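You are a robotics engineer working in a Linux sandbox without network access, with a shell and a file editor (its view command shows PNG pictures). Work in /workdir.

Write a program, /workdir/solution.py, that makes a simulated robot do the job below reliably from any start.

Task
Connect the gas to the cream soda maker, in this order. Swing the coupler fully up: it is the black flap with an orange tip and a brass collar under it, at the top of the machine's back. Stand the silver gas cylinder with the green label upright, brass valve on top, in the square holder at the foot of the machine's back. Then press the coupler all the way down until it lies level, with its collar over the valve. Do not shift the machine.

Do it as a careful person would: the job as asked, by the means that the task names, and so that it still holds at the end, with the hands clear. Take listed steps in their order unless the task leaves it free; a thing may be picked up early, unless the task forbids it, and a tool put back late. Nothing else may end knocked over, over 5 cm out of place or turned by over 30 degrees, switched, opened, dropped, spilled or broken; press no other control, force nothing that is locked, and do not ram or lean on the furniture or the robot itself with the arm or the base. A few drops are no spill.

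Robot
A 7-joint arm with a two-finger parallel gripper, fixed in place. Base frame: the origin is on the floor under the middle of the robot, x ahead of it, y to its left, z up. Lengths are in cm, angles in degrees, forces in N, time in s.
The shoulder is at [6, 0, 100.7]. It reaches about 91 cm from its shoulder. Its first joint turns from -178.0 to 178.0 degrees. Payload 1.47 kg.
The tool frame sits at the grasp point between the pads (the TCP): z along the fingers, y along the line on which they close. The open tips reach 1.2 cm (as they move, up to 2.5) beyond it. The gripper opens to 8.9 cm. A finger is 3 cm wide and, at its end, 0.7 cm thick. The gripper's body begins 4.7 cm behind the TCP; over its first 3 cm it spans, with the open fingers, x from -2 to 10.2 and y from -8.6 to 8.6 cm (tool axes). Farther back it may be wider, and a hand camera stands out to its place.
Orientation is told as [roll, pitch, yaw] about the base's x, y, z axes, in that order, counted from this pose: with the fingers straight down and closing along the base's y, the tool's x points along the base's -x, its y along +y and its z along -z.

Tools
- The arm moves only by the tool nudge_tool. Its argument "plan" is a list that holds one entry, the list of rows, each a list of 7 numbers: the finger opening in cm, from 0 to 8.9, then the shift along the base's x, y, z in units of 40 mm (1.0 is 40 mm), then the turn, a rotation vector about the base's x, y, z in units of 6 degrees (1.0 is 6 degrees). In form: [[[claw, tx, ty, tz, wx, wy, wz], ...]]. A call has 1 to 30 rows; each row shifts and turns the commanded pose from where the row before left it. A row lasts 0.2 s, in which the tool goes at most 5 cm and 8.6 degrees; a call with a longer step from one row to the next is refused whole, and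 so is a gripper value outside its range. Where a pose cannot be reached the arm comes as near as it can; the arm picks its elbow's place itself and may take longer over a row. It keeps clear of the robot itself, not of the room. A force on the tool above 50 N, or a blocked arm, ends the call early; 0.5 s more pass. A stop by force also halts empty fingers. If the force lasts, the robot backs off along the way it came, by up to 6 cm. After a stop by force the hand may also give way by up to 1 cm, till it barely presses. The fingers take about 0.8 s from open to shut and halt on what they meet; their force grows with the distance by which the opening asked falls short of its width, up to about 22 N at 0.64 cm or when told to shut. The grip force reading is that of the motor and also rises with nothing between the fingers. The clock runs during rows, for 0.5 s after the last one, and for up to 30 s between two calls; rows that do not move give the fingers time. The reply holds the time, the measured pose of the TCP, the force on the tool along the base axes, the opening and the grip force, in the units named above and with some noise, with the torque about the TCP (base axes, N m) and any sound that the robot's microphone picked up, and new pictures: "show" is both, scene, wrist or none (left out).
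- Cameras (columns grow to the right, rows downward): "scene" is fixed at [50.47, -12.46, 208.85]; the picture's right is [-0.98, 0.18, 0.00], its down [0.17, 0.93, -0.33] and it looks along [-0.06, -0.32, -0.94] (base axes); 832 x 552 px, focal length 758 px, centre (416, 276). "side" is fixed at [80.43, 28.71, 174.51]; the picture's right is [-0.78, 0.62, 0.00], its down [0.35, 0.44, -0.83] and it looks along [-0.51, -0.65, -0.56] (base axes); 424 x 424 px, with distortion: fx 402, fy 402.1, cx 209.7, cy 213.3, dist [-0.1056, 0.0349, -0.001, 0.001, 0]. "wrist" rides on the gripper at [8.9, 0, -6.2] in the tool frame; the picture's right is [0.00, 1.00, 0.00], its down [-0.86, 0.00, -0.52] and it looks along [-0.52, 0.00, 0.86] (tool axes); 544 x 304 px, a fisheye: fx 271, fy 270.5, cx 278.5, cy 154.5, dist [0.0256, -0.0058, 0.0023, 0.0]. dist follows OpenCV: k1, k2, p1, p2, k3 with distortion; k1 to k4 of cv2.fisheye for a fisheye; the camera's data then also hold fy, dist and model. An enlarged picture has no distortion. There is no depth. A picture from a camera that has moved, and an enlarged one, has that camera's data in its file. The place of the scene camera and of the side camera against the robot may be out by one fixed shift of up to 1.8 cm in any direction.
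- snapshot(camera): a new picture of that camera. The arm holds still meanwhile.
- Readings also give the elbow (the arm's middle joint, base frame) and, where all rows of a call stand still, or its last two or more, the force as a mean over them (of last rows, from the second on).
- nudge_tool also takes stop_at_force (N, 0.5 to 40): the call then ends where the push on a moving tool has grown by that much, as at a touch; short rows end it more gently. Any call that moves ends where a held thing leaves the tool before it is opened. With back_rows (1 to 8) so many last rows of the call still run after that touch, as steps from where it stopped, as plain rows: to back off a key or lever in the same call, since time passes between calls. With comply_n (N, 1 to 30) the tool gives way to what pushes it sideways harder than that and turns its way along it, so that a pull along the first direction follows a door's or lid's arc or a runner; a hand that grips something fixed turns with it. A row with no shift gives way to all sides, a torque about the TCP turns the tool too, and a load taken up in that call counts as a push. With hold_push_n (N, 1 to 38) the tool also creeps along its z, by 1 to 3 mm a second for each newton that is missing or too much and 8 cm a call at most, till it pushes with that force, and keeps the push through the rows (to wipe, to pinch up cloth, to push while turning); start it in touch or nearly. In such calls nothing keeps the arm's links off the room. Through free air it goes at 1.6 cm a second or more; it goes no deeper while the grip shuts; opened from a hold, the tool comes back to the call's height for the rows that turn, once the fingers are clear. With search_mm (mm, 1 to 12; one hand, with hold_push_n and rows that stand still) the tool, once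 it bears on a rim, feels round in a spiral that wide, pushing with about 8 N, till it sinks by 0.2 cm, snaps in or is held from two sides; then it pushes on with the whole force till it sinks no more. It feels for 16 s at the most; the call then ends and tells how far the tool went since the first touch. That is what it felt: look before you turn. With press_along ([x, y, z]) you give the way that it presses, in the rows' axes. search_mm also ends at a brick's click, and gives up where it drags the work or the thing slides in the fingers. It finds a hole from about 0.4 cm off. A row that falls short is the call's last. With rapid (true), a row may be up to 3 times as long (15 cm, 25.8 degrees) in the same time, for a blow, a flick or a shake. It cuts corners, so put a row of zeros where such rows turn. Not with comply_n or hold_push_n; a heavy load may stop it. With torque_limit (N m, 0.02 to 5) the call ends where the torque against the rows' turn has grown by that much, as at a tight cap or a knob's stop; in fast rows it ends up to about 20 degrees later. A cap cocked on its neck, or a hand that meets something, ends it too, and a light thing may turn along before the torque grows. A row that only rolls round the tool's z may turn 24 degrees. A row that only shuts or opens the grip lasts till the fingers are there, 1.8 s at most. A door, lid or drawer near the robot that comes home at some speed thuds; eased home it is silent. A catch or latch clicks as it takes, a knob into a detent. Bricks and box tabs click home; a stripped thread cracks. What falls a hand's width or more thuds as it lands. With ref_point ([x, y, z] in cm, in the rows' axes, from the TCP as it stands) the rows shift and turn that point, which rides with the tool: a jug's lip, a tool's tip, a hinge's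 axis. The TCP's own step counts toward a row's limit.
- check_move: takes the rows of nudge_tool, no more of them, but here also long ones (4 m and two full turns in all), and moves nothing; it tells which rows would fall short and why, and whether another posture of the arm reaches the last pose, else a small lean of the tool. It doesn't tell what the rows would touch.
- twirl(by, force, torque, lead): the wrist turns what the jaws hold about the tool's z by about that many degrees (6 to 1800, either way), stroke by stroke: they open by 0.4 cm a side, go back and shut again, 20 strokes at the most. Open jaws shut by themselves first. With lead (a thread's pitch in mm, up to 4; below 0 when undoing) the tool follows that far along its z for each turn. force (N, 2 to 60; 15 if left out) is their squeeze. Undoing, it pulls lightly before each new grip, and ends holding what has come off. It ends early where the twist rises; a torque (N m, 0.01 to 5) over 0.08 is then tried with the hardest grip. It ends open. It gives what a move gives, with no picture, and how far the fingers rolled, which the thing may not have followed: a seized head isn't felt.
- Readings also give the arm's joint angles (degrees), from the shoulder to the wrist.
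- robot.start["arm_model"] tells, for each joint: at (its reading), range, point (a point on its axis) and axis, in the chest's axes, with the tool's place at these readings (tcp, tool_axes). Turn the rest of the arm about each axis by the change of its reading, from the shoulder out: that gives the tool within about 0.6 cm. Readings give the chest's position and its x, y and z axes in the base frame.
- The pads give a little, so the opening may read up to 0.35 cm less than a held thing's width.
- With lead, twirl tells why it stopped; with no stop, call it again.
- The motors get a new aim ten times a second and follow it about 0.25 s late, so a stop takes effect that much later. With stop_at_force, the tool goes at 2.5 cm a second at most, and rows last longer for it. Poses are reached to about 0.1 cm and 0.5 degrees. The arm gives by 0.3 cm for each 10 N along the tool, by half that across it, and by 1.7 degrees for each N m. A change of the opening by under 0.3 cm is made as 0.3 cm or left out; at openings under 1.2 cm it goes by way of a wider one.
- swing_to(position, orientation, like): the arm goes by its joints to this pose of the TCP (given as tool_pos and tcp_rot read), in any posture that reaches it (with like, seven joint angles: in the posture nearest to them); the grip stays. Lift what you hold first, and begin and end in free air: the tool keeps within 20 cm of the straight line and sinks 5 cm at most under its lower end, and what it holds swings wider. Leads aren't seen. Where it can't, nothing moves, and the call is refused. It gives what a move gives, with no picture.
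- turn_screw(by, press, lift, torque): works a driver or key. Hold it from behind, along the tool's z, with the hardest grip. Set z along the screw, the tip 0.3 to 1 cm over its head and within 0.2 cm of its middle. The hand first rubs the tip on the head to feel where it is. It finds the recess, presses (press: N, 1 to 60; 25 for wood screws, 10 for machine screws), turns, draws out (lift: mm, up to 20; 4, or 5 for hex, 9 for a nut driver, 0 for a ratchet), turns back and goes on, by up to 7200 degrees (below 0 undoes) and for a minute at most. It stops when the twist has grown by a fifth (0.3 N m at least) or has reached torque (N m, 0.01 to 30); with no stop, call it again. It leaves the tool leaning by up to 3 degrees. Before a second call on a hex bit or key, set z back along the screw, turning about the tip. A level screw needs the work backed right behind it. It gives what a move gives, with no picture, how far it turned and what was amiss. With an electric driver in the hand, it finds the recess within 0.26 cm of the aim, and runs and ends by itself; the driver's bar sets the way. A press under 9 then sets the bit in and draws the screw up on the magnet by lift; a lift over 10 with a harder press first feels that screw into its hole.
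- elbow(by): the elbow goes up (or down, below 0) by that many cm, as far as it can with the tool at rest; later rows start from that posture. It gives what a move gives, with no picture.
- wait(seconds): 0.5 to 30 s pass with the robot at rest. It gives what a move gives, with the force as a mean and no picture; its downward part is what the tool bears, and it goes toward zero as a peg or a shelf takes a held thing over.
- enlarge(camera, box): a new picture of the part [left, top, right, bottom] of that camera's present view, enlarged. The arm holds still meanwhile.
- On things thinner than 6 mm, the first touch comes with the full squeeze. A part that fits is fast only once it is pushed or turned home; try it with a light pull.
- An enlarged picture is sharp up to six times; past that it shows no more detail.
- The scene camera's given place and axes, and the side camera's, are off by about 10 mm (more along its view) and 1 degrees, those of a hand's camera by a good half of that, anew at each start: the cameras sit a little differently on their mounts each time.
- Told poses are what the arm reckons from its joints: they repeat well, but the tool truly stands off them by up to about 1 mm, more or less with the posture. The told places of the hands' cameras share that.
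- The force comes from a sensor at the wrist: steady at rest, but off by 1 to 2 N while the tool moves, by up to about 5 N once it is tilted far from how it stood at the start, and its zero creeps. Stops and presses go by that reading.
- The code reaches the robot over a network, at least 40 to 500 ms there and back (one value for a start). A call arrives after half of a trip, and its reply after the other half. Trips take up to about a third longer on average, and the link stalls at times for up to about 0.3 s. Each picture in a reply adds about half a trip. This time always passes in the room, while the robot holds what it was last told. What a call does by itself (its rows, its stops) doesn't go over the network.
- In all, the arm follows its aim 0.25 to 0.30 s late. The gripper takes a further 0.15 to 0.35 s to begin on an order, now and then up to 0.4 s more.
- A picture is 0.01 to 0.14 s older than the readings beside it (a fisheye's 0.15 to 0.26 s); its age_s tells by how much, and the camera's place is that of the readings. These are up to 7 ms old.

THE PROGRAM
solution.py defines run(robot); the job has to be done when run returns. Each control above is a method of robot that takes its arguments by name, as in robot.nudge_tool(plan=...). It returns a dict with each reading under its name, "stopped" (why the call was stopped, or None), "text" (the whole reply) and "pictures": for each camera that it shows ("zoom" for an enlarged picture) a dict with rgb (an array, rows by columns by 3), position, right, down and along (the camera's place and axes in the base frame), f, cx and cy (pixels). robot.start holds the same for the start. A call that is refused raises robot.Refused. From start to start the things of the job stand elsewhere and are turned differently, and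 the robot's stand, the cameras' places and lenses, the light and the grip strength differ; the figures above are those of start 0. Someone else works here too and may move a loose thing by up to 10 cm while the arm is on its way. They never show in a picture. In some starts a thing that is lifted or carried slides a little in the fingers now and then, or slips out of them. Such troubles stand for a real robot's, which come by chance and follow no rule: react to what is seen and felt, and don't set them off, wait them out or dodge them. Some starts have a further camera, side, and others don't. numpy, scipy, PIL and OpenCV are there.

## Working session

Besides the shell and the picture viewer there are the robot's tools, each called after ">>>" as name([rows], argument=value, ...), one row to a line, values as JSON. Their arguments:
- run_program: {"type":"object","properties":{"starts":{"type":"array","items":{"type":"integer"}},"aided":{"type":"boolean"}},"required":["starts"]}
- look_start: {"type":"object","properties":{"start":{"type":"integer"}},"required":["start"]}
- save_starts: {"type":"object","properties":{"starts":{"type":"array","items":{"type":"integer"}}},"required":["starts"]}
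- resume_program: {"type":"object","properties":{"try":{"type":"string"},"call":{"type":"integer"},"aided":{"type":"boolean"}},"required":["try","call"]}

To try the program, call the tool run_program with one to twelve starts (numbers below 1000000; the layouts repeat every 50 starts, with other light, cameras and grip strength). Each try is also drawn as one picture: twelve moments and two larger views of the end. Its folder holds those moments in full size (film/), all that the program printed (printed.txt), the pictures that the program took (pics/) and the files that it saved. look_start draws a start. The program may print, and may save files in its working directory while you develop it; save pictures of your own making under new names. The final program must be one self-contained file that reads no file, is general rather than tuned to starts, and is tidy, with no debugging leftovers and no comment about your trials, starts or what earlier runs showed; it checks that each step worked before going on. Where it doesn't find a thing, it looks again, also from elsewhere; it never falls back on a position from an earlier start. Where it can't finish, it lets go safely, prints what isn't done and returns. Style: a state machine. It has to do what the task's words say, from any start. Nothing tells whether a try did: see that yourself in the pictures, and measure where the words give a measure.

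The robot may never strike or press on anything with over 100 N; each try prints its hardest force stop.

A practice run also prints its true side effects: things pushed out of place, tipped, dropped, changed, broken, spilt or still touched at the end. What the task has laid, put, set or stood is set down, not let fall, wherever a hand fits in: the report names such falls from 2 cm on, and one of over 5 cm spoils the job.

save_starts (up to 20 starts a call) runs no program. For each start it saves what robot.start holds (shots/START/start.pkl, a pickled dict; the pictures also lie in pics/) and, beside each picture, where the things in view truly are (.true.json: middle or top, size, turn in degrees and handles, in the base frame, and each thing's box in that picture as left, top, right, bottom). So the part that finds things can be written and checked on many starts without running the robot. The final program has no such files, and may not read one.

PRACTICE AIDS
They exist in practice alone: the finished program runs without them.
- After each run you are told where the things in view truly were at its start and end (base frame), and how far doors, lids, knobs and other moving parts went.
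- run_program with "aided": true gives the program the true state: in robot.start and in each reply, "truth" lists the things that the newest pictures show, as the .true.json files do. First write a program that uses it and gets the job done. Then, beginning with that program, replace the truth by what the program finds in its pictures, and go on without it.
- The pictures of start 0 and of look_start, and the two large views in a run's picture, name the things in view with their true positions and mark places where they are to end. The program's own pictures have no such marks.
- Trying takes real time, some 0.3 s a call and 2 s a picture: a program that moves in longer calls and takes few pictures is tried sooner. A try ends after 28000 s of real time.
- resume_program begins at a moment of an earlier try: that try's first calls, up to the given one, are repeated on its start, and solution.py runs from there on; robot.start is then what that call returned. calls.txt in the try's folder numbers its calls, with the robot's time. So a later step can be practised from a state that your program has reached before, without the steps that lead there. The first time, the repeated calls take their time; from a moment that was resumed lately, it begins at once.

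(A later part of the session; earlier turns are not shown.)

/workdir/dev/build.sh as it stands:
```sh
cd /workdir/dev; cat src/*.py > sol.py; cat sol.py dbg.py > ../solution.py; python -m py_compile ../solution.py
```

```bash
cd /workdir/dev; cat src/e_job.py; cat dbg.py
```

```text
# ------------------------------------------------------------------------------------------------
# Poses and routes, in the machine frame
# ------------------------------------------------------------------------------------------------

# Places of the cylinder's foot: its seat, and the way in over the holder's rim from the side.
SEAT = np.array([0, 0.1, HOLDER_FLOOR])
OVER_SEAT = SEAT + (HOLDER_RIM + 3 - HOLDER_FLOOR) * Z
BESIDE_HOLDER = np.array([-14.5, 1.2, 0])
WAY_IN = (BESIDE_HOLDER + OVER_SEAT[2] * Z, OVER_SEAT + 1.1 * Y, OVER_SEAT)
CARRY_HEIGHT = 3.5

# Headings of the fingers: anywhere, in the holder (clear of the column), and at the coupler.
ANY_HEADINGS = range(-130, 71, 10)
SEAT_HEADINGS = (-72, -81, -90, -100)
PUSH_HEADINGS = (-15, -3, 9)

# Stops on the way to a grip, as distances behind it and above it.
SIDE_APPROACH = ((12, 20), (10, 11), (8, 4), (4, 1.5), (0, 0))
SEAT_APPROACH = ((7, 10), (6, 0), (0, 0))
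TOP_APPROACH = ((28, 0), (16, 0), (7, 0), (0, 0))

# Places for the hand camera, with the rolls to choose from, and what it looks at from there.
SURVEY_TARGET = (0, -5, 21)
SURVEY_STOPS = ((((-33, 8, 44), (-32, -4, 44)), (165, -165)),
                (((-22, 16, 48), (-27, 0, 48), (-25, -14, 48)), (85, -85)),
                (((-25, -12, 52), (-16, 19, 52)), (0,)))
VANTAGES = (((-30, 0, 58), (-10, -16, 12)), ((-22, -24, 60), (-12, -2, 12)),
            ((-14, 14, 60), (-12, -12, 12)), ((-12, -12, 66), (4, -4, 12)))


def viewpoint(place, target, roll=0.0):
    """The tool pose that puts the hand camera at a place, looking at a target."""
    line = unit(np.subtract(target, place))
    axes = aim(heading_of(line), tilt_of(line) - 90, roll) @ turn(Y, 31)
    return Pose(place - axes @ HAND_CAMERA, axes)


def pusher(angle, radius, heading):
    """The tool pose with the shut fingertips at a polar place about the coupler's hinge."""
    return Pose(HINGE + turn(X, angle) @ [0.6, radius, 0], aim(heading, 8)).backed(2.5)


def lifting_arc(coupler_angle):
    """Polar places that bring the fingertips under the coupler's tip and nearly to its stop."""
    angles = (*np.arange(min(coupler_angle - 16, 88), 99, 6), 99)
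    return [(angle, np.interp(angle, (0, 45), (10.8, 11.2))) for angle in angles]


def hold_at(height, dip):
    """The cylinder in the tool frame when it is gripped at a height, the fingers dipped."""
    return Cylinder([0.4, 0, -height]).placed(Pose(np.zeros(3), aim(0, dip)).inverse())


SIDE_HOLD, BALANCED_HOLD = hold_at(17, 15), hold_at(13.5, 5)


def holding(hold, foot, heading, lean=0.0):
    """The tool pose that puts the held cylinder's foot at a place, upright or leaning forward."""
    axes = aim(heading, lean + np.degrees(np.arctan2(-hold.axis[2], hold.axis[0])))
    return Pose(foot - axes @ hold.foot, axes)


def approach(grip, stops):
    return [grip.backed(back).shifted(up * Z) for back, up in stops]


def room_beside_machine(feet):
    return PLATE.distance(feet * [1, 1, 0] + Z) - RADIUS


def carry_route(start):
    """Places for the foot on a low way round the machine and up beside the holder."""
    start, lane = start * [1, 1, 0], BESIDE_HOLDER[0]
    front, back = PLATE.low[1] - 7, PLATE.high[1] + 7
    for corners in ([], [(lane, front)], [(lane, back)], [(start[0], front), (lane, front)],
                    [(start[0], back), (lane, back)], [(lane, start[1])]):
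        places = [start, *((x, y, 0) for x, y in corners), BESIDE_HOLDER]
        low = [Pose(place + CARRY_HEIGHT * Z) for place in places]
        room = room_beside_machine(np.array([pose.p for pose in subdivide(low, 1.0, 1.0)]))
        if room.min() > min(room[0] - 0.3, 3.0):
            return [pose.p for pose in subdivide([*low, Pose(WAY_IN[0])], 3.0, 1.0)]
    raise Setback("there is no way round the machine from where the cylinder stands")


# ------------------------------------------------------------------------------------------------
# The job, as a state machine
# ------------------------------------------------------------------------------------------------

class State(Enum):
    """Each state is handled by the method of Job that bears its name."""

    LOCATE = auto()
    SURVEY = auto()
    ASSESS = auto()
    LOOK_AROUND = auto()
    LIFT_COUPLER = auto()
    STAND_UP = auto()
    PICK_UP = auto()
    CARRY = auto()
    REGRIP = auto()
    SET_IN = auto()
    PRESS_COUPLER = auto()
    RECOVER = auto()
    FINISH = auto()


class Job:
    """Does the job; ASSESS looks at what each step has achieved and picks the next one."""

    MOST_VISITS = {State.ASSESS: 30, State.RECOVER: 12, State.LOOK_AROUND: 10, State.LOCATE: 10,
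                   State.PICK_UP: 8, State.SET_IN: 8}
    UP_FROM, LEVEL_BELOW = COUPLER_OPEN - 2.5, 0.4
    RELEASED = 7.7

    def __init__(self, robot):
        self.robot, self.arm = robot, Arm(robot)
        self.eyes = Eyes(robot, self.arm)
        self.visits, self.headings_tried = Counter(), Counter()
        self.machine = self.first_seen = None
        self.cylinder = None      # where it rests, while that is known
        self.hold = None          # the cylinder in the tool frame, while it is held
        self.route = []           # the arm's options at each stage of the carry
        self.aim_off = np.zeros(3)
        self.was_up = self.seated = self.connected = False
        self.presses = 0

    def run(self):
        state = State.LOCATE
        while state is not State.FINISH:
            self.visits[state] += 1
            if self.visits[state] > self.MOST_VISITS.get(state, 5):
                break
            try:
                state = getattr(self, state.name.lower())()
            except (Setback, self.robot.Refused) as setback:
                print(f"Setback in {state.name}: {setback}")
                state = State.RECOVER
        self.finish()

    # The states

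    def locate(self):
        """Finds the machine, and if it can the cylinder, from afar."""
        self.machine = self.cylinder = None
        for camera in (*self.eyes.fixed, "wrist"):
            view, = self.eyes.look(camera)
            self.machine = find_machine(view)
            if self.machine:
                self.cylinder = find_cylinder([view], self.machine)
                return State.SURVEY
        return State.LOOK_AROUND

    def survey(self):
        """Pictures the machine with the hand camera at several rolls, to fix it and the cameras."""
        pictures = []
        self.rise()
        for places, rolls in SURVEY_STOPS:
            self.go_to_any([self.machine.frame @ viewpoint(place, SURVEY_TARGET, roll)
                            for place in places for roll in rolls])
            pictures += map(self.eyes.take, ["wrist"] if pictures else self.eyes.boxes)
        self.go_beside(lifting_arc(COUPLER_SHUT))
        pictures += map(self.eyes.take, self.eyes.boxes)
        self.machine = self.first_seen = self.eyes.calibrate(pictures, self.machine, self.loose())
        return State.ASSESS

    def assess(self):
        """Sees how the machine, the coupler and the cylinder stand, and picks the next step."""
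        views = self.eyes.look()
        machine = track_body(views, self.machine, self.loose())
        machine = machine and track_coupler(views, machine, self.loose())
        if machine is None:
            return State.LOOK_AROUND
        self.machine = machine
        is_up = machine.angle > self.UP_FROM
        self.was_up |= is_up
        self.cylinder = self.in_holder(views) if self.was_up else None
        if self.cylinder and self.seated:
            self.connected = self.presses > 0 and machine.angle < self.LEVEL_BELOW
            if self.connected:
                return State.FINISH
            if self.presses < 2:
                return State.PRESS_COUPLER
            self.seated = False
        if self.cylinder:
            return State.REGRIP if is_up else State.LIFT_COUPLER
        self.cylinder = find_cylinder(views, machine)
        if self.cylinder is None and self.was_up:
            return State.LOOK_AROUND
        self.seated = False
        if not is_up:
            return State.LIFT_COUPLER
        return State.STAND_UP if self.cylinder.lies else State.PICK_UP

    def look_around(self):
        """Takes the hand camera to the next vantage, which also uncovers what the arm hid."""
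        count = self.visits[State.LOOK_AROUND] - 1
        if self.machine:
            frame, (place, target) = self.machine.frame, VANTAGES[count % len(VANTAGES)]
        else:
            bearing = (0, 45, -45, 90, -90)[count % 5]
            frame = Pose(self.arm.kinematics.shoulder * [1, 1, 0], turn(Z, bearing))
            place, target = (35, 0, TABLE_HEIGHT + 65), (62, 0, TABLE_HEIGHT + 20)
        self.rise()
        self.go_to_any([frame @ viewpoint(place, target, roll) for roll in (0, 45, -45, 90, -90)])
        return State.ASSESS if self.first_seen else State.LOCATE

    def lift_coupler(self):
        """Swings the coupler up with the fingertips under its tip, and eases it onto its stop."""
        arm = self.arm
        arm.set_fingers(0)
        arc = self.go_beside(lifting_arc(self.machine.angle))
        self.check_machine()
        at_stop, off = (self.machine.frame @ pusher(angle, 11.2, self.heading())
                        for angle in (104, 96))
        arm.move(arc[:1], 5, stop_at_force=6)
        arm.move(arc[1:], 4)
        arm.line([at_stop], 1, stop_at_force=3)
        arm.move([off], 4)
        self.withdraw()
        return State.ASSESS

    def stand_up(self):
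        """Takes a lying cylinder by its middle from above and stands it beside the machine."""
        arm, frame = self.arm, self.machine.frame

        def grip(cylinder):
            return holding(BALANCED_HOLD, cylinder.foot, heading_of(cylinder.axis), lean=90)

        arm.set_fingers(WIDE_OPEN)
        above = approach(grip(self.cylinder), TOP_APPROACH)
        arm.travel(self.planner(), onward(self.near_planner(WIDE_OPEN).along(above)))
        self.take(grip, TOP_APPROACH, BALANCED_HOLD)
        arm.move([arm.commanded.shifted(18 * Z)], 8)
        planner, spot = self.near_planner(2 * RADIUS), BESIDE_HOLDER + (-2, -6, 0)
        ways_down = ([frame @ holding(self.hold, spot + up * Z, heading) for up in (8, 0)]
                     for heading in ANY_HEADINGS)
        arm.travel(self.planner(), either(onward(planner.along(way)) for way in ways_down))
        self.put_down()
        return State.ASSESS

    def pick_up(self):
        """Grips the standing cylinder from a side that lets the arm go on to the holder."""
        arm, frame = self.arm, self.machine.frame
        foot = frame.into(self.cylinder.foot)
        arm.set_fingers(WIDE_OPEN)
        self.route = self.plan_carry(foot)
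        lifted, planner = onward(self.route), self.near_planner(WIDE_OPEN)
        outward, goals = heading_of(foot - frame.into(arm.kinematics.shoulder)), []
        for heading in ANY_HEADINGS:
            stops = approach(frame @ holding(SIDE_HOLD, foot, heading), SIDE_APPROACH)
            surcharge = abs(wrap(heading - outward)) + 150 * self.headings_tried[heading]
            goals.append(onward([*planner.along(stops), lifted], surcharge))
        arm.travel(self.planner(), either(goals))
        self.headings_tried[round(self.heading())] += 1
        self.take(self.side_grip(), SIDE_APPROACH, SIDE_HOLD)
        return State.CARRY

    def carry(self):
        """Brings the cylinder low round the machine, up beside the holder and over its rim."""
        self.arm.follow(self.planner(), self.route)
        self.check_machine()
        self.check_hold()
        self.arm.move([self.carrying(foot) for foot in WAY_IN], 7)
        return State.SET_IN

    def regrip(self):
        """Lifts a cylinder that is in the holder but was not set down well there."""
        arm, frame = self.arm, self.machine.frame
        arm.set_fingers(self.RELEASED)
        planner, foot = self.near_planner(), frame.into(self.cylinder.foot)
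        ways_in = (approach(frame @ holding(SIDE_HOLD, foot, heading), SEAT_APPROACH)
                   for heading in SEAT_HEADINGS[1:])
        arm.travel(self.planner(), either(onward(planner.along(way)) for way in ways_in))
        self.take(self.side_grip(), SEAT_APPROACH, SIDE_HOLD)
        return State.SET_IN

    def set_in(self):
        """Lowers the cylinder until the holder's floor bears it, and lets go."""
        arm, frame = self.arm, self.machine.frame
        self.check_hold()
        over_seat = self.carrying(SEAT * [1, 1, 0] + self.aim_off + self.foot()[2] * Z)
        arm.move([over_seat], 3)
        hanging = arm.torque
        self.lower(HOLDER_FLOOR)
        if self.foot()[2] > HOLDER_RIM - 4:
            toward_rim = np.cross(Z, arm.torque - hanging) @ frame.R
            self.aim_off -= 0.6 * unit(toward_rim)
            arm.move([arm.commanded.shifted(2 * Z)], 4)
            return State.SET_IN
        self.let_go()
        self.seated, self.presses = True, 0
        return State.ASSESS

    def press_coupler(self):
        """Swings the coupler down with the fingertips behind its tip, then presses it home."""
        arm = self.arm
        arm.set_fingers(0)
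        angles = np.linspace(max(self.machine.angle + 25, 28), 22, 20)
        arc = self.go_beside([(angle, 10.2) for angle in angles])
        self.check_machine()
        arm.move(arc[:1], 5, stop_at_force=6)
        arm.move(arc[1:], 4)
        arm.line([arc[-1].shifted(-5.5 * Z)], 1.2, stop_at_force=(22, 40)[self.presses])
        self.presses += 1
        arm.move([arc[-1]], 5)
        self.withdraw()
        return State.ASSESS

    def recover(self):
        """Frees the hand after a setback, so that the job can be taken up again."""
        self.clear_hand()
        return State.ASSESS if self.first_seen else State.LOCATE

    def finish(self):
        """Lets go safely if the job is not complete, and tells what is left."""
        if self.connected:
            shifted = norm(self.machine.frame.p - self.first_seen.frame.p)
            print(f"Done: the gas is connected; the machine is {shifted:.1f} cm from where it was.")
            return
        try:
            self.clear_hand()
        except (Setback, self.robot.Refused) as setback:
            print(f"The hand could not be cleared: {setback}")
        steps = {"swinging the coupler up": self.was_up,
                 "standing the cylinder in the holder": self.seated,
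                 "pressing the coupler home": False}
        print("Not done: " + "; ".join(step for step, done in steps.items() if not done) + ".")

    # Looking

    def loose(self):
        """The cylinder as an obstacle, if its place is known."""
        if self.hold:
            return [self.hold.placed(self.arm.pose).balls()]
        return [self.cylinder.balls()] if self.cylinder else []

    def heading(self):
        """The heading of the fingers in the machine frame."""
        return heading_of(self.arm.commanded.R[:, 2] @ self.machine.frame.R)

    def foot(self):
        """The held cylinder's foot in the machine frame."""
        return self.machine.frame.into(self.arm.commanded.out(self.hold.foot))

    def in_holder(self, views):
        """The cylinder, if it stands upright in the holder."""
        seat = self.machine.frame.out(SEAT)
        found = confirm_cylinder(views, self.machine, Cylinder(seat))
        return found if found and np.abs(self.machine.frame.into(found.foot)).max() < 2.1 else None

    def check_machine(self):
        """Makes sure that the machine has not been moved since the next move was planned."""
        if track_body(self.eyes.look(), self.machine, self.loose()) is not self.machine:
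            raise Setback("the machine does not show where it was")

    def check_grip(self):
        if abs(self.arm.opening - 2 * RADIUS) > 0.5:
            raise Setback("the cylinder is not in the fingers")

    def check_hold(self):
        """Takes account of how the cylinder has slid or tipped since it was gripped."""
        reading = measure_slide(*self.eyes.look("wrist"), self.arm.pose, SIDE_HOLD)
        self.arm.settle()
        self.check_grip()
        if reading is None:
            raise Setback("the cylinder does not show in the fingers")
        slide, tip = reading
        move = shift(-slide * SIDE_HOLD.axis) + spin(tip * Y) * (abs(tip) > 3)
        self.hold = displaced(SIDE_HOLD, np.zeros(3), move)
        if slide > 4.5 or abs(tip) > 8:
            raise Setback("the cylinder has slid too far in the fingers")

    # Planning

    def planner(self):
        """Plans free ways; they stay high while something stands at an unknown place."""
        hand = HAND + fingers(self.arm.opening)
        if self.hold:
            return Planner(self.arm.kinematics, [self.machine], hand + self.hold.balls())
        obstacles = [self.machine, *self.loose()] if self.machine else []
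        return Planner(self.arm.kinematics, obstacles, hand, 22 if self.cylinder else 38)

    def near_planner(self, opening=None):
        """Plans ways to and with the cylinder; without an opening the fingers may touch things."""
        hand = HAND + fingers(opening) if opening else HAND
        return Planner(self.arm.kinematics, [self.machine], hand)

    def plan_carry(self, start):
        """The arm's options at each stage from where the cylinder stands into its seat."""
        frame, planner = self.machine.frame, self.near_planner(2 * RADIUS)
        stages = [planner.among([frame @ holding(SIDE_HOLD, foot, h) for h in ANY_HEADINGS])
                  for foot in carry_route(start)]
        ways_in = ([frame @ holding(SIDE_HOLD, foot, heading) for foot in (*WAY_IN, SEAT)]
                   for heading in SEAT_HEADINGS)
        last = either(onward(self.near_planner().along(way)) for way in ways_in)
        turns_on_the_spot = 4
        return stages[:1] * turns_on_the_spot + stages + stages[-1:] * turns_on_the_spot + [last]

    def side_grip(self):
        """A rule that gives the grip pose for a standing cylinder, at the present heading."""
        heading = heading_of(self.arm.commanded.R[:, 2])
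        return lambda cylinder: holding(SIDE_HOLD, cylinder.foot, heading)

    def carrying(self, foot):
        """The pose that holds the cylinder upright at a place, at the present heading."""
        return self.machine.frame @ holding(self.hold, foot, self.heading())

    # Moving

    def go_to_any(self, poses):
        planner = self.planner()
        self.arm.travel(planner, planner.among(poses))

    def go_beside(self, places):
        """Goes to the side of the first polar place, and gives the poses through all of them."""
        frame, planner = self.machine.frame, self.near_planner()

        def arc(heading):
            return [frame @ pusher(angle, radius, heading) for angle, radius in places]

        if self.cylinder is None:
            self.rise()
        ways = ([poses[0].backed(12), *poses] for poses in map(arc, PUSH_HEADINGS))
        self.arm.travel(self.planner(), either(onward(planner.along(way)) for way in ways))
        return arc(self.heading())

    def go_while_clear(self, corners):
        """Goes straight through the corners for as long as the hand's body keeps clear."""
        arm = self.arm
        planner = Planner(arm.kinematics, [self.machine] if self.machine else [], HAND)
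        needed = min(planner.hand_gap(arm.commanded), 2.0) - 0.3
        steps = subdivide([arm.commanded, *corners], 1.5, 3.0)[1:]
        arm.line(list(itertools.takewhile(lambda pose: planner.hand_gap(pose) > needed, steps)), 8)

    def rise(self):
        """Lifts the hand above the height of the cylinder."""
        pose = self.arm.commanded
        if pose.p[2] < TABLE_HEIGHT + 39:
            self.go_while_clear([pose.shifted((TABLE_HEIGHT + 40 - pose.p[2]) * Z)])

    def withdraw(self, stops=((6, 0), (12, 3))):
        self.go_while_clear(approach(self.arm.commanded, stops))

    def take(self, grip, stops, hold):
        """Closes in on the cylinder, looking anew at each stop, then grips it and lifts it."""
        arm = self.arm
        for stop, needed in zip(stops[1:], (0.4, 0.55, 0.55, 0.55)):
            views = self.eyes.look("wrist")
            self.cylinder = confirm_cylinder(views, self.machine, self.cylinder, 1.0, needed)
            if self.cylinder is None:
                raise Setback("the cylinder is no longer where it was")
            arm.move(approach(grip(self.cylinder), [stop]), 5)
        unloaded = arm.force[2]
        self.cylinder, self.hold = None, hold
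        arm.set_fingers(0)
        self.check_grip()
        arm.move([arm.commanded.shifted(CARRY_HEIGHT * Z)], 5)
        self.check_grip()
        if unloaded - arm.force[2] < 4:
            raise Setback("the cylinder did not come up with the hand")

    def lower(self, floor):
        """Lowers the held cylinder until something bears it; a stop above the floor is tried again."""
        arm = self.arm
        goal = arm.commanded.shifted((floor - 2 - self.foot()[2]) * Z)
        for _ in range(6):
            before = self.foot()[2]
            if arm.line([goal], 2.5, stop_at_force=4):
                raise Setback("nothing bears the cylinder")
            if arm.opening < 1:
                raise Setback("the cylinder slipped out of the fingers")
            if self.foot()[2] < floor + 0.6 or self.foot()[2] > before - 0.6:
                return
        raise Setback("the cylinder does not go down freely")

    def let_go(self):
        self.cylinder, self.hold = self.hold.placed(self.arm.pose), None
        self.arm.set_fingers(self.RELEASED)
        self.withdraw(SEAT_APPROACH[1::-1])

    def put_down(self):
        """Stands the held cylinder on the table, clear of the machine, and lets go."""
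        foot = self.foot()
        if room_beside_machine(foot) < 0:
            over = [foot * [1, 1, 0] + max(foot[2], OVER_SEAT[2]) * Z, WAY_IN[0]]
            self.arm.move([self.carrying(place) for place in over], 5)
        self.lower(0.0)
        self.let_go()

    def clear_hand(self):
        """Puts down whatever is still in the fingers, and draws the hand back."""
        self.arm.settle()
        if self.hold and self.arm.opening > 1:
            self.put_down()
        else:
            self.hold = None
            self.withdraw()


def run(robot):
    Job(robot).run()


# ---- development harness ----
import pickle, time, traceback, sys, io
np.set_printoptions(precision=2, suppress=True, linewidth=200)
LOG = dict(pics=[], truth={}, job=None, state=None)
HOOK = dict(no_side=False)
def _rel(p):
    m = LOG['job'].machine
    return m.frame.into(p) if m else p
class Spy:
    def __init__(s, robot):
        s.robot = robot; s.start = dict(robot.start); s.Refused = robot.Refused; s.n = 0; s.see(robot.start)
        if HOOK['no_side']: s.start['pictures'] = {k: v for k, v in s.start['pictures'].items() if k != 'side'}
    def see(s, r):
        for x in r.get('truth') or []: LOG['truth'][x['name']] = x
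    def __getattr__(s, name):
        def call(**kw):
            try: r = getattr(s.robot, name)(**kw)
            except s.Refused as e:
                print('   REFUSED', name, e, np.round(kw.get('like', []))); raise
            s.n += 1; s.see(r); j = LOG['job']; a = j.arm
            if name == 'enlarge':
                LOG['pics'].append(dict(camera=kw['camera'], data=r['pictures']['zoom'], p=a.pose.p, R=a.pose.R, joints=a.joints, opening=a.opening, state=LOG['state'], truth=r.get('truth'), n=s.n,
                    mounts=dict(j.eyes.mounts), machine=j.machine.state if j.machine else None, cyl=(j.cylinder.foot, j.cylinder.axis) if j.cylinder else None))
                c = [x for x in r.get('truth') or [] if x['name'] == 'spare gas cylinder']
                print(f'   #{s.n} pic {len(LOG["pics"])-1}', kw['camera'], *(('true cyl', _rel(np.array(c[0]['centre'])), 'tilt', c[0]['tilt'], 'in hand', a.pose.into(c[0]['centre'])) if c else ()))
            elif 'tool_pos' in r:
                q = np.array(r['joint angles'])
                extra = f"off-like {np.abs(q-kw['like']).max():.0f} {np.round(kw['like']) if np.abs(q-kw['like']).max()>5 else ''}" if 'like' in kw else f"rows {len(kw['plan'][0])}" if 'plan' in kw else ''
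                pl = Planner(a.kinematics, [j.machine] * bool(j.machine) + ([j.cylinder.balls()] if j.cylinder else []), HAND); pp, RR, pts = a.kinematics.forward(q[None])
                g = pl.arm_gaps(Pose(pp[0], RR[0]).out(HAND.centres), pts)[0]
                print(f"   #{s.n} {name[:5]} t={r['time_s']:.1f}", _rel(np.array(r['tool_pos'])), q.round().astype(int), 'gap %.1f' % g, 'F', np.array(r['force']).round(1), 'T', np.array(r['torque']), 'w', r['width'], extra, (r.get('stopped') or '')[:70], r.get('heard') or '')
            return r
        return call
def _wrap_state(name):
    f = getattr(Job, name)
    def g(self):
        LOG['state'] = name; print('==', name); t = time.process_time()
        r = f(self)
        print('   ->', r, 'machine', self.machine.state if self.machine else None, 'cyl', (self.cylinder.foot, _rel(self.cylinder.foot), self.cylinder.axis) if self.cylinder else None, 'cpu %.1f' % (time.process_time() - t))
        return r
    setattr(Job, name, g)
for _s in State: _wrap_state(_s.name.lower())
_fit = fit
def fit(scene, *a, **k):
    r = _fit(scene, *a, **k)
    print('      fit', scene.__qualname__.replace('.<locals>.scene', ''), r.state, 'shares', r.shares)
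    return r
_evidence = evidence
def evidence(view, cylinder, share, screens):
    r = _evidence(view, cylinder, share, screens)
    print('        evidence', view.picture.camera, _rel(cylinder.foot), 'lies' * cylinder.lies, r if r is None else round(float(r), 2))
    return r
def run(robot):
    out = sys.stdout; buf = sys.stdout = io.StringIO()
    job = LOG['job'] = Job(Spy(robot))
    try: job.run()
    except Exception: print(traceback.format_exc())
    finally:
        sys.stdout = out; open('full.txt', 'w').write(buf.getvalue())
        print('\n'.join(l for l in buf.getvalue().split('\n') if l and not l.startswith('   ') and not l.startswith('=='))[-900:])
        print(' '.join(l[3:] for l in buf.getvalue().split('\n') if l.startswith('==')))
        for x in LOG['pics']: x['data'] = {**x['data'], 'rgb': cv2.imencode('.png', x['data']['rgb'])[1]}
        pickle.dump(dict(pics=LOG['pics'], start={k: v for k, v in robot.start.items() if k != 'pictures'}), open('log.pkl', 'wb'))
```

```bash
cd /workdir/dev; sh build.sh; wc -l ../solution.py
```

```text
1665 ../solution.py
```

>>> run_program(starts=[1,3,13], aided=true)

```text
start 1: the program ran to its end; ended at 208 s after 128 calls; force stops 0; side effects: cylinder tipped; picture: runs/017_start1/film.png
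truly, at the start (base frame, cm): gas cylinder coupler middle [60.1, -30.5, 124.2], turned to -3.0 degrees (shut -3.0, open 110.0); spare gas cylinder middle [47.6, -54.7, 105.0], turned -166.0 degrees; gas cylinder bay top [60.4, -29.8, 92.0], turned -25.0 degrees; soda maker middle [57.5, -36.0, 107.5], turned -25.0 degrees
truly, at the end (base frame, cm): gas cylinder coupler middle [57.3, -36.4, 131.5], turned to 110.0 degrees (shut -3.0, open 110.0); spare gas cylinder middle [67.5, -13.6, 93.0], turned -67.0 degrees; gas cylinder bay top [60.4, -29.8, 92.0], turned -25.0 degrees
truly, parts that move: gas cylinder coupler turns from -3 (shut) to 110 (open) degrees: -3 at the start, -3 to 110 on the way, 110 at the end; soda maker gas button slides from 0 (shut) to 4 (open) mm: -0 at the start, -0 to -0 on the way, -0 at the end; soda maker clamp slides from 0 (shut) to 38 (open) mm: 0.2 at the start, 0.2 to 0.3 on the way, 0.3 at the end
Setback in SET_IN: the cylinder has slid too far in the fingers
Setback in CARRY: a swing ended early (the held thing left the tool; the commanded pose is now the measured one)
Setback in STAND_UP: the place is out of the arm's reach
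Setback in STAND_UP: the place is out of the arm's reach
Setback in STAND_UP: the place is out of the arm's reach
Setback in STAND_UP: the place is out of the arm's reach
Setback in STAND_UP: the place is out of the arm's reach
Not done: standing the cylinder in the holder; pressing the coupler home.
locate survey assess lift_coupler assess pick_up carry set_in set_in recover assess pick_up carry recover assess stand_up recover assess stand_up recover assess stand_up recover assess stand_up recover assess stand_up recover assess finish

start 3: the program ran to its end; ended at 143 s after 83 calls; force stops 0; side effects: none; picture: runs/017_start3/film.png
truly, at the start (base frame, cm): gas cylinder coupler middle [64.0, 0.9, 124.2], turned to -3.0 degrees (shut -3.0, open 110.0); spare gas cylinder middle [47.0, -14.8, 105.0], turned 41.0 degrees; gas cylinder bay top [63.8, 1.7, 92.0], turned 20.0 degrees; soda maker gas button middle [68.0, -10.0, 125.4], slid to -0.0 (shut 0.0, open 0.4); soda maker clamp middle [68.2, -10.6, 117.7], slid to 0.02 (shut 0.0, open 3.8); soda maker middle [66.1, -4.8, 107.5], turned 20.0 degrees
truly, at the end (base frame, cm): gas cylinder coupler middle [64.0, 1.0, 124.4], turned to -0.6 degrees (shut -3.0, open 110.0); spare gas cylinder middle [63.7, 1.7, 107.0], turned 47.0 degrees; soda maker gas button middle [68.0, -10.0, 125.4], slid to -0.0 (shut 0.0, open 0.4); soda maker clamp middle [68.2, -10.6, 117.6], slid to 0.04 (shut 0.0, open 3.8); soda maker middle [66.1, -4.8, 107.5], turned 20.0 degrees
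truly, parts that move: gas cylinder coupler turns from -3 (shut) to 110 (open) degrees: -3 at the start, -3 to 110 on the way, -0.6 at the end; soda maker gas button slides from 0 (shut) to 4 (open) mm: -0 at the start, -0 to -0 on the way, -0 at the end; soda maker clamp slides from 0 (shut) to 38 (open) mm: 0.2 at the start, 0.2 to 0.4 on the way, 0.4 at the end
Done: the gas is connected; the machine is 0.0 cm from where it was.
locate survey assess lift_coupler assess pick_up carry set_in assess press_coupler assess finish

start 13: the program ran to its end; ended at 143 s after 91 calls; force stops 0; side effects: none; picture: runs/017_start13/film.png
truly, at the start (base frame, cm): gas cylinder coupler middle [-0.9, 59.0, 124.2], turned to -3.0 degrees (shut -3.0, open 110.0); spare gas cylinder middle [33.7, 39.6, 105.0], turned 16.0 degrees; gas cylinder bay top [-1.7, 58.8, 92.0], turned 110.0 degrees
truly, at the end (base frame, cm): gas cylinder coupler middle [-1.0, 59.0, 124.4], turned to -0.6 degrees (shut -3.0, open 110.0); spare gas cylinder middle [-1.6, 58.7, 107.0], turned 46.0 degrees; soda maker gas button middle [10.0, 63.0, 125.4], slid to -0.0 (shut 0.0, open 0.4); soda maker clamp middle [10.6, 63.2, 117.6], slid to 0.04 (shut 0.0, open 3.8); soda maker middle [4.8, 61.1, 107.5], turned 110.0 degrees
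truly, parts that move: gas cylinder coupler turns from -3 (shut) to 110 (open) degrees: -3 at the start, -3 to 110 on the way, -0.6 at the end; soda maker gas button slides from 0 (shut) to 4 (open) mm: -0 at the start, -0 to -0 on the way, -0 at the end; soda maker clamp slides from 0 (shut) to 38 (open) mm: 0.2 at the start, 0.2 to 0.4 on the way, 0.4 at the end
Done: the gas is connected; the machine is 0.0 cm from where it was.
locate survey assess lift_coupler assess pick_up carry set_in assess press_coupler assess finish
```

```bash
cd /workdir/runs/017_start1; ls; grep -v "^      fit\|^        evid" full.txt | cut -c1-230 | sed -n 30,175p
```

```text
calls.txt
film
film.png
full.txt
log.pkl
pics
printed.txt
solution.py
== lift_coupler
   #24 nudge t=30.3 [-13.14   6.72  33.87] [ -76  -42   35  125 -117  -12  138] gap 5.4 F [-0.5  0.3 -0.8] T [-0.06 -0.12  0.02] w 0.0 rows 1  
   #25 swing t=31.6 [-13.27   7.47  34.16] [ -78  -43   36  125 -116  -14  139] gap 5.8 F [-0.8  0.  -0.5] T [-0.03 -0.11  0.07] w 0.0 off-like 4   
   #26 pic 12 scene true cyl [ -1.2  -27.96  14.71] tilt 0 in hand [-16.41  30.98  23.46]
   #27 pic 13 wrist true cyl [ -1.2  -27.96  14.71] tilt 0 in hand [-16.41  30.98  23.46]
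   #28 pic 14 side true cyl [ -1.2  -27.96  14.71] tilt 0 in hand [-16.41  30.98  23.46]
   #29 nudge t=37.3 [-1.76  4.38 32.55] [ -79  -15   47  112 -116    5  127] gap 12.1 F [-0.7  0.4 -0.4] T [-0.02 -0.09  0.03] w 0.0 rows 13  
   #30 nudge t=43.9 [-1.72 -2.12 46.54] [-54 -11  18 106 -41   4  45] gap 12.2 F [-0.9  0.2 -0.4] T [-0.03 -0.09  0.06] w 0.0 rows 30  
   #31 nudge t=46.5 [-1.76 -7.5  47.02] [-44  -9   4 106 -25   1  26] gap 12.6 F [-0.8  0.7 -0.6] T [-0.05 -0.11  0.01] w 0.0 rows 10  
   #32 nudge t=48.0 [-1.73 -8.43 46.84] [-41  -8   2 106 -22   0  22] gap 12.6 F [-0.5  0.9 -0.2] T [-0.05 -0.11  0.  ] w 0.0 rows 5  
   #33 nudge t=49.0 [-1.71 -6.98 47.13] [-45  -9   6 105 -27   2  28] gap 12.6 F [-0.9  0.2 -0.4] T [-0.02 -0.09  0.06] w 0.0 rows 2  
   #34 nudge t=51.5 [-13.22  -3.85  51.79] [-35 -30   0 116 -21  12  21] gap 2.7 F [-0.6  0.1 -0.6] T [-0.03 -0.1   0.05] w 0.0 rows 10  
   -> State.ASSESS machine [ 60.3  -29.76  90.29 -24.53  -3.17] cyl (array([ 47.58, -54.8 ,  90.29]), array([ -1.18, -28.06,   0.  ]), array([0., 0., 1.])) cpu 0.7
== assess
   #35 pic 15 scene true cyl [ -1.2  -27.96  14.71] tilt 0 in hand [-34.26  20.    22.95]
   #36 pic 16 wrist true cyl [ -1.2  -27.96  14.71] tilt 0 in hand [-34.26  20.    22.95]
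   #37 pic 17 side true cyl [ -1.2  -27.96  14.71] tilt 0 in hand [-34.26  20.    22.95]
   -> State.PICK_UP machine [ 60.3  -29.76  90.29 -24.53 110.25] cyl (array([ 47.51, -54.81,  90.29]), array([ -1.24, -28.1 ,   0.  ]), array([0., 0., 1.])) cpu 1.4
== pick_up
   #38 nudge t=54.9 [-13.22  -3.85  51.82] [-35 -30   0 116 -21  12  21] gap 2.7 F [-0.6  0.1 -0.6] T [-0.03 -0.11  0.05] w 8.88 rows 1  
   #39 swing t=61.8 [-21.69 -21.5   44.92] [-53 -31   5 137  30 -24  31] gap 2.4 F [-0.6  0.  -0.5] T [-0.04 -0.05  0.07] w 8.88 off-like 1   
   #40 swing t=63.2 [-11.65 -22.16  40.12] [-62 -18   8 122   2   1   1] gap 8.8 F [-0.6  0.3 -0.1] T [ 0.   -0.05  0.05] w 8.88 off-like 2   
   #41 pic 18 wrist true cyl [ -1.2  -27.96  14.71] tilt 0 in hand [-21.42  -0.24  18.15]
   #42 nudge t=65.9 [-10.05 -23.06  30.61] [-67 -12  14 132   1 -15   2] gap 12.1 F [-0.6  0.7 -0.5] T [-0.07 -0.1   0.03] w 8.88 rows 10  
   #43 pic 19 wrist true cyl [ -1.2  -27.96  14.71] tilt 0 in hand [-12.72  -0.15  13.9 ]
   #44 nudge t=68.3 [ -8.26 -23.95  23.02] [-71  -2  21 134   8 -28  -6] gap 12.4 F [-0.6  0.4 -0.3] T [-0.03 -0.08  0.05] w 8.88 rows 8  
   #45 pic 20 wrist true cyl [ -1.2  -27.96  14.71] tilt 0 in hand [-5.91 -0.03 10.  ]
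   #46 nudge t=70.2 [ -4.91 -25.97  19.61] [-69  10  21 128  12 -33 -12] gap 9.1 F [-0.3  0.2 -0.3] T [-0.02 -0.07  0.03] w 8.88 rows 6  
   #47 pic 21 wrist true cyl [ -1.2  -27.96  14.71] tilt 0 in hand [-3.63 -0.12  5.34]
   #48 nudge t=72.0 [ -1.63 -27.84  17.01] [-66  19  19 120  13 -34 -15] gap 6.6 F [-0.6  0.2 -0.8] T [-0.07 -0.11  0.05] w 8.88 rows 5  
   #49 nudge t=74.0 [ -1.66 -27.8   17.01] [-66  19  19 120  14 -34 -16] gap 6.7 F [0.3 2.1 0.1] T [ 0.09 -0.11  0.09] w 5.91 rows 1  
   #50 nudge t=76.1 [ -1.65 -27.85  20.45] [-64  15  17 118  17 -29 -17] gap 10.3 F [ -0.6   0.2 -10.7] T [ 0.   -0.06  0.05] w 5.91 rows 4  
   -> State.CARRY machine [ 60.3  -29.76  90.29 -24.53 110.25] cyl None cpu 5.6
== carry
   #51 swing t=79.8 [ -9.51 -26.89  20.56] [-76   2  20 135  -3 -32   2] gap 10.0 F [ -0.6   0.3 -10.9] T [ 0.   -0.05  0.04] w 5.91 off-like 4   
   #52 swing t=81.7 [-14.76 -26.08  20.53] [-88  -7  23 144 -19 -35  16] gap 10.1 F [ -0.7   0.3 -10.8] T [ 0.01 -0.06  0.07] w 5.91 off-like 4   
   #53 swing t=82.8 [-14.8  -17.83  20.46] [-95 -21  41 153  -9 -33  20] gap 10.3 F [ -0.3   0.1 -10.5] T [ 0.03 -0.05  0.05] w 5.91 off-like 3   
   #54 swing t=84.1 [-14.86  -6.79  20.51] [-92 -43  51 158 -12 -23  42] gap 10.1 F [ -0.7   0.6 -10.5] T [0.04 0.   0.03] w 5.89 off-like 3   
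   #55 swing t=85.2 [-14.83   1.38  20.54] [-83 -54  56 157  -5 -11  49] gap 7.7 F [ -0.3   0.4 -11. ] T [-0.01 -0.06  0.04] w 5.89 off-like 12 [-84. -55.  54. 157. -17. -11.  59.]  
   #56 swing t=87.0 [-14.78   1.45  23.32] [-84 -58  55 150 -17   6  64] gap 7.7 F [ -0.5   0.2 -10.4] T [ 0.03 -0.04  0.06] w 5.89 off-like 1   
   #57 swing t=88.5 [-14.7    1.53  29.04] [-89 -54  60 128 -25  40  76] gap 8.4 F [ -0.4   0.1 -10.4] T [ 0.05 -0.04  0.06] w 5.89 off-like 1   
   #58 swing t=89.8 [-14.66   1.57  31.97] [-88 -35  67 112 -44  67  91] gap 9.9 F [ -0.3  -0.1 -10.4] T [ 0.05 -0.05  0.04] w 5.89 off-like 21 [-98. -52.  66. 114. -24.  57.  77.]  
   #59 pic 22 scene true cyl [-14.54   1.02  29.41] tilt 0 in hand [-2.33  0.06  1.2 ]
   #60 pic 23 wrist true cyl [-14.54   1.02  29.41] tilt 0 in hand [-2.33  0.06  1.2 ]
   #61 pic 24 side true cyl [-14.54   1.02  29.41] tilt 0 in hand [-2.33  0.06  1.2 ]
   #62 pic 25 wrist true cyl [-14.54   1.02  29.41] tilt 0 in hand [-2.33  0.06  1.2 ]
   #63 wait t=91.4 [-14.64   1.58  31.99] [-88 -35  67 112 -44  67  91] gap 9.9 F [ -0.4   0.2 -10.7] T [ 0.02 -0.04  0.06] w 5.89   
   #64 nudge t=94.6 [-0.06  0.42 32.2 ] [-137  -40  102   81  -35   65   84] gap 9.4 F [ -0.2  -0.1 -10.4] T [ 0.1  -0.05  0.04] w 5.89 rows 13  
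   -> State.SET_IN machine [ 60.3  -29.76  90.29 -24.53 110.25] cyl None cpu 3.0
== set_in
   #65 pic 26 wrist true cyl [ 0.1   0.01 29.21] tilt 1 in hand [-2.77 -0.03  1.2 ]
   #66 wait t=95.8 [-0.07  0.44 32.2 ] [-137  -40  102   81  -35   65   84] gap 9.4 F [ -0.4   0.1 -10.5] T [ 0.04 -0.05  0.05] w 5.89   
   #67 nudge t=96.6 [-0.07  0.44 32.2 ] [-137  -40  102   81  -35   65   84] gap 9.4 F [ -0.4   0.  -10.6] T [ 0.03 -0.05  0.06] w 5.89 rows 1  
   #68 nudge t=100.2 [-0.09  0.43 25.8 ] [-135  -42  103   89  -37   61   92] gap 9.1 F [1.1 0.3 0.5] T [-0.01 -0.07  0.05] w 6.05 rows 30 stopped in row 15: the force on the tool changed by as much as was ask 
   #69 nudge t=101.2 [-0.06  0.43 25.77] [-135  -42  103   89  -36   60   91] gap 9.1 F [ 1.1  0.2 -0.2] T [-0.03 -0.09  0.04] w 5.96 rows 17 stopped in row 2: the force on the tool changed by as much as was aske 
   #70 nudge t=102.4 [-0.08  0.39 27.72] [-136  -41  103   87  -36   62   89] gap 9.2 F [ -0.5  -0.4 -10.7] T [ 0.   -0.02  0.04] w 5.96 rows 3  
   -> State.SET_IN machine [ 60.3  -29.76  90.29 -24.53 110.25] cyl None cpu 0.2
== set_in
   #71 pic 27 wrist true cyl [ 0.22 -0.49 18.61] tilt 0 in hand [-8.55 -0.02  3.29]
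   #72 wait t=103.7 [-0.13  0.46 27.7 ] [-135  -41  103   87  -36   62   89] gap 9.2 F [ -0.4   0.3 -10.6] T [ 0.07 -0.05  0.06] w 5.91   
Setback in SET_IN: the cylinder has slid too far in the fingers
== recover
   #73 wait t=104.7 [-0.12  0.47 27.7 ] [-135  -41  103   87  -36   62   89] gap 9.2 F [ -0.4   0.3 -10.6] T [ 0.06 -0.04  0.06] w 5.91   
   #74 nudge t=110.7 [-14.68   1.48  38.77] [-88 -31  66 102 -46  73  84] gap 10.3 F [ -0.4   0.  -10.5] T [ 0.1  -0.05  0.04] w 5.91 rows 27  
   #75 nudge t=116.1 [-14.62   1.55  27.52] [-87 -34  70 117 -47  66  97] gap 10.0 F [ -0.3  -0.1 -10.4] T [ 0.1  -0.05  0.04] w 5.91 rows 30 stopped in row 24: the force on the tool changed by as much as was ask 
   #76 nudge t=118.6 [-14.67   1.59  23.86] [-89 -34  73 121 -47  64 102] gap 10.2 F [-0.2 -0.5 -8.6] T [-0.03 -0.14  0.05] w 5.91 rows 12 stopped in row 10: the force on the tool changed by as much as was ask 
   #77 nudge t=119.8 [-14.67   1.6   23.87] [-89 -34  73 121 -47  64 102] gap 10.2 F [-0.4  0.1 -0.4] T [-0.04 -0.04  0.05] w 7.68 rows 1  
   #78 nudge t=122.8 [-16.67   8.02  35.71] [-85 -35  71 103 -42  79  87] gap 9.6 F [-0.6  0.2 -0.2] T [-0.02 -0.04  0.07] w 7.68 rows 12  
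   -> State.ASSESS machine [ 60.3  -29.76  90.29 -24.53 110.25] cyl (array([ 47.5 , -22.7 ,  90.29]), array([-14.58,   1.11,  -0.  ]), array([0., 0., 1.])) cpu 0.0
== assess
   #79 pic 28 scene true cyl [-14.46   0.61  14.71] tilt 0 in hand [-18.31   0.14  12.86]
   #80 pic 29 wrist true cyl [-14.46   0.61  14.71] tilt 0 in hand [-18.31   0.14  12.86]
   #81 pic 30 side true cyl [-14.46   0.61  14.71] tilt 0 in hand [-18.31   0.14  12.86]
   -> State.PICK_UP machine [ 60.3  -29.76  90.29 -24.53 110.15] cyl (array([ 47.28, -23.29,  90.29]), array([-14.53,   0.48,   0.  ]), array([0., 0., 1.])) cpu 1.8
== pick_up
   #82 nudge t=125.9 [-16.69   8.01  35.72] [-85 -35  71 103 -42  79  87] gap 9.5 F [-0.2  0.5 -0.2] T [-0.03 -0.03  0.03] w 8.88 rows 1  
   #83 swing t=131.3 [-18.62  11.75  40.11] [-76 -23  75  94 -53  94  89] gap 9.4 F [-0.3  0.1 -0.3] T [-0.04 -0.05  0.04] w 8.88 off-like 11 [-82. -34.  72.  95. -43.  86.  83.]  
   #84 swing t=132.1 [-18.63  11.74  40.1 ] [-76 -23  75  94 -53  94  89] gap 9.4 F [-0.4  0.2 -0.5] T [-0.06 -0.04  0.05] w 8.88 off-like 0   
   #85 pic 31 wrist true cyl [-14.46   0.61  14.71] tilt 0 in hand [-21.48  -0.16  18.01]
   #86 nudge t=134.8 [-17.99  10.15  30.57] [-71 -24  72 110 -53  86 100] gap 8.3 F [-0.2  0.  -0.1] T [ 0.02 -0.03  0.02] w 8.88 rows 10  
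   #87 pic 32 wrist true cyl [-14.46   0.61  14.71] tilt 0 in hand [-12.71  -0.09  13.9 ]
   #88 nudge t=137.2 [-17.38   8.38  23.11] [-74 -22  75 119 -54  81 110] gap 9.1 F [-0.4  0.1 -0.1] T [ 0.   -0.03  0.05] w 8.88 rows 8  
   #89 pic 33 wrist true cyl [-14.46   0.61  14.71] tilt 0 in hand [-5.98 -0.1  10.18]
   #90 nudge t=139.1 [-16.13   4.96  19.55] [-78 -20  76 124 -58  76 115] gap 10.3 F [-0.1  0.6  0. ] T [ 0.   -0.03  0.02] w 8.88 rows 6  
   #91 pic 34 wrist true cyl [-14.46   0.61  14.71] tilt 0 in hand [-3.48 -0.08  5.74]
   #92 nudge t=140.9 [-14.78   1.03  16.96] [-84 -17  78 127 -64  71 119] gap 11.8 F [-0.5 -0.1 -0.1] T [ 0.01 -0.04  0.08] w 8.88 rows 5  
   #93 nudge t=142.8 [-14.72   1.1   17.  ] [-84 -17  77 127 -64  71 119] gap 11.7 F [ 0.9  0.1 -0.1] T [-0.03 -0.02  0.06] w 5.96 rows 1  
   #94 nudge t=144.1 [-14.72   1.12  20.54] [-78 -20  70 125 -61  71 113] gap 10.5 F [ -0.3   0.4 -10.4] T [ 0.05 -0.05  0.05] w 5.91 rows 4  
   -> State.CARRY machine [ 60.3  -29.76  90.29 -24.53 110.15] cyl None cpu 4.7
== carry
   #95 swing t=147.4 [-14.62   1.56  32.17] [-82 -27  67 111 -52  73  95] gap 9.9 F [-0.4  0.1 -0.2] T [-0.03 -0.04  0.06] w 3.89 off-like 0  the held thing left the tool; the commanded pose is now the measured o thud
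Setback in CARRY: a swing ended early (the held thing left the tool; the commanded pose is now the measured one)
== recover
   #96 wait t=148.5 [-14.62   1.56  32.17] [-82 -27  67 111 -52  73  95] gap 9.9 F [-0.4  0.2  0.1] T [ 0.02 -0.04  0.05] w 0.0   
   #97 nudge t=148.8 [-14.62   1.56  32.17] [-82 -27  67 111 -52  73  95] gap 9.9 F [-0.4 -0.1  0. ] T [ 0.02 -0.04  0.05] w 0.0 rows 9 stopped in row 1: the held thing left the tool; the commanded pose is  
   -> State.ASSESS machine [ 60.3  -29.76  90.29 -24.53 110.15] cyl None cpu 0.0
== assess
   #98 pic 35 scene true cyl [-0.16 17.69  2.71] tilt 90 in hand [-31.29 -18.7   -2.92]
   #99 pic 36 wrist true cyl [-0.16 17.69  2.71] tilt 90 in hand [-31.29 -18.7   -2.92]
   #100 pic 37 side true cyl [-0.16 17.69  2.71] tilt 90 in hand [-31.29 -18.7   -2.92]
   -> State.STAND_UP machine [ 60.3  -29.76  90.29 -24.53 110.28] cyl (array([ 53.51, -19.64,  93.29]), array([-10.38,   6.39,   3.  ]), array([0.91, 0.4 , 0.  ])) cpu 6.1
== stand_up
   #101 nudge t=156.9 [-14.62   1.56  32.17] [-82 -27  67 111 -52  73  95] gap 9.9 F [-0.2  0.1 -0.2] T [-0.01 -0.03  0.02] w 8.88 rows 1  
Setback in STAND_UP: the place is out of the arm's reach
== recover
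   #102 wait t=158.0 [-14.62   1.56  32.17] [-82 -27  67 111 -52  73  95] gap 9.9 F [-0.2  0.1 -0.2] T [-0.02 -0.03  0.02] w 8.88   
   #103 nudge t=160.4 [-18.2   12.57  38.3 ] [-85 -31  78  94 -45  90  88] gap 9.9 F [-0.5  0.  -0.2] T [-0.01 -0.04  0.06] w 8.88 rows 9  
   -> State.ASSESS machine [ 60.3  -29.76  90.29 -24.53 110.28] cyl (array([ 53.51, -19.64,  93.29]), array([-10.38,   6.39,   3.  ]), array([0.91, 0.4 , 0.  ])) cpu 0.0
== assess
   #104 pic 38 scene true cyl [-0.16 17.69  2.71] tilt 90 in hand [-34.22 -18.69   9.9 ]
   #105 pic 39 wrist true cyl [-0.16 17.69  2.71] tilt 90 in hand [-34.22 -18.69   9.9 ]
   #106 pic 40 side true cyl [-0.16 17.69  2.71] tilt 90 in hand [-34.22 -18.69   9.9 ]
   -> State.STAND_UP machine [ 60.3  -29.76  90.29 -24.53 110.13] cyl (array([ 53.52, -19.66,  93.29]), array([-10.36,   6.38,   3.  ]), array([0.91, 0.4 , 0.  ])) cpu 6.4
== stand_up
Setback in STAND_UP: the place is out of the arm's reach
== recover
   #107 wait t=168.1 [-18.2   12.59  38.28] [-85 -31  78  94 -45  90  88] gap 9.9 F [-0.3  0.1  0. ] T [ 0.01 -0.05  0.04] w 8.88   
   #108 nudge t=170.6 [-21.8   23.58  44.4 ] [-104  -41   92   63  -35  106   74] gap 9.5 F [-0.5  0.   0. ] T [ 0.   -0.04  0.06] w 8.88 rows 10  
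   -> State.ASSESS machine [ 60.3  -29.76  90.29 -24.53 110.13] cyl (array([ 53.52, -19.66,  93.29]), array([-10.36,   6.38,   3.  ]), array([0.91, 0.4 , 0.  ])) cpu 0.0
== assess
   #109 pic 41 scene true cyl [-0.16 17.69  2.71] tilt 90 in hand [-37.11 -18.66  22.7 ]
   #110 pic 42 wrist true cyl [-0.16 17.69  2.71] tilt 90 in hand [-37.11 -18.66  22.7 ]
   #111 pic 43 side true cyl [-0.16 17.69  2.71] tilt 90 in hand [-37.11 -18.66  22.7 ]
   -> State.STAND_UP machine [ 60.3  -29.76  90.29 -24.53 110.21] cyl (array([ 53.5 , -19.63,  93.29]), array([-10.4,   6.4,   3. ]), array([0.92, 0.4 , 0.  ])) cpu 7.2
== stand_up
Setback in STAND_UP: the place is out of the arm's reach
== recover
   #112 wait t=179.1 [-21.79  23.54  44.38] [-104  -41   92   63  -35  106   74] gap 9.5 F [-0.2 -0.1 -0.2] T [-0.01 -0.03  0.02] w 8.88   
   #113 nudge t=180.9 [-23.72  29.4   46.15] [-131  -52   99   20  -26  124   60] gap 7.7 F [-0.2 -0.3 -0.1] T [ 0.02 -0.04  0.04] w 8.88 rows 10  
   -> State.ASSESS machine [ 60.3  -29.76  90.29 -24.53 110.21] cyl (array([ 53.5 , -19.63,  93.29]), array([-10.4,   6.4,   3. ]), array([0.92, 0.4 , 0.  ])) cpu 0.0
== assess
   #114 pic 44 scene true cyl [-0.16 17.69  2.71] tilt 90 in hand [-37.25 -18.66  29.04]
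   #115 pic 45 wrist true cyl [-0.16 17.69  2.71] tilt 90 in hand [-37.25 -18.66  29.04]
   #116 pic 46 side true cyl [-0.16 17.69  2.71] tilt 90 in hand [-37.25 -18.66  29.04]
   -> State.STAND_UP machine [ 60.3  -29.76  90.29 -24.53 110.24] cyl (array([ 53.49, -19.61,  93.29]), array([-10.42,   6.41,   3.  ]), array([0.92, 0.4 , 0.  ])) cpu 6.8
== stand_up
Setback in STAND_UP: the place is out of the arm's reach
== recover
   #117 wait t=189.1 [-23.71  29.4   46.14] [-130  -52   99   22  -27  123   61] gap 7.7 F [-0.4  0.3 -0.2] T [-0.02 -0.05  0.05] w 8.88   
   #118 nudge t=189.8 [-23.79  29.48  46.15] [-131  -52   99   21  -27  124   61] gap 7.7 F [-0.4  0.1  0. ] T [ 0.01 -0.04  0.06] w 8.88 rows 10  
   -> State.ASSESS machine [ 60.3  -29.76  90.29 -24.53 110.24] cyl (array([ 53.49, -19.61,  93.29]), array([-10.42,   6.41,   3.  ]), array([0.92, 0.4 , 0.  ])) cpu 0.0
== assess
   #119 pic 47 scene true cyl [-0.16 17.69  2.71] tilt 90 in hand [-37.23 -18.68  29.13]
   #120 pic 48 wrist true cyl [-0.16 17.69  2.71] tilt 90 in hand [-37.23 -18.68  29.13]
   #121 pic 49 side true cyl [-0.16 17.69  2.71] tilt 90 in hand [-37.23 -18.68  29.13]
   -> State.STAND_UP machine [ 60.3  -29.76  90.29 -24.53 110.18] cyl (array([ 53.49, -19.61,  93.29]), array([-10.41,   6.41,   3.  ]), array([0.92, 0.4 , 0.  ])) cpu 7.0
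```

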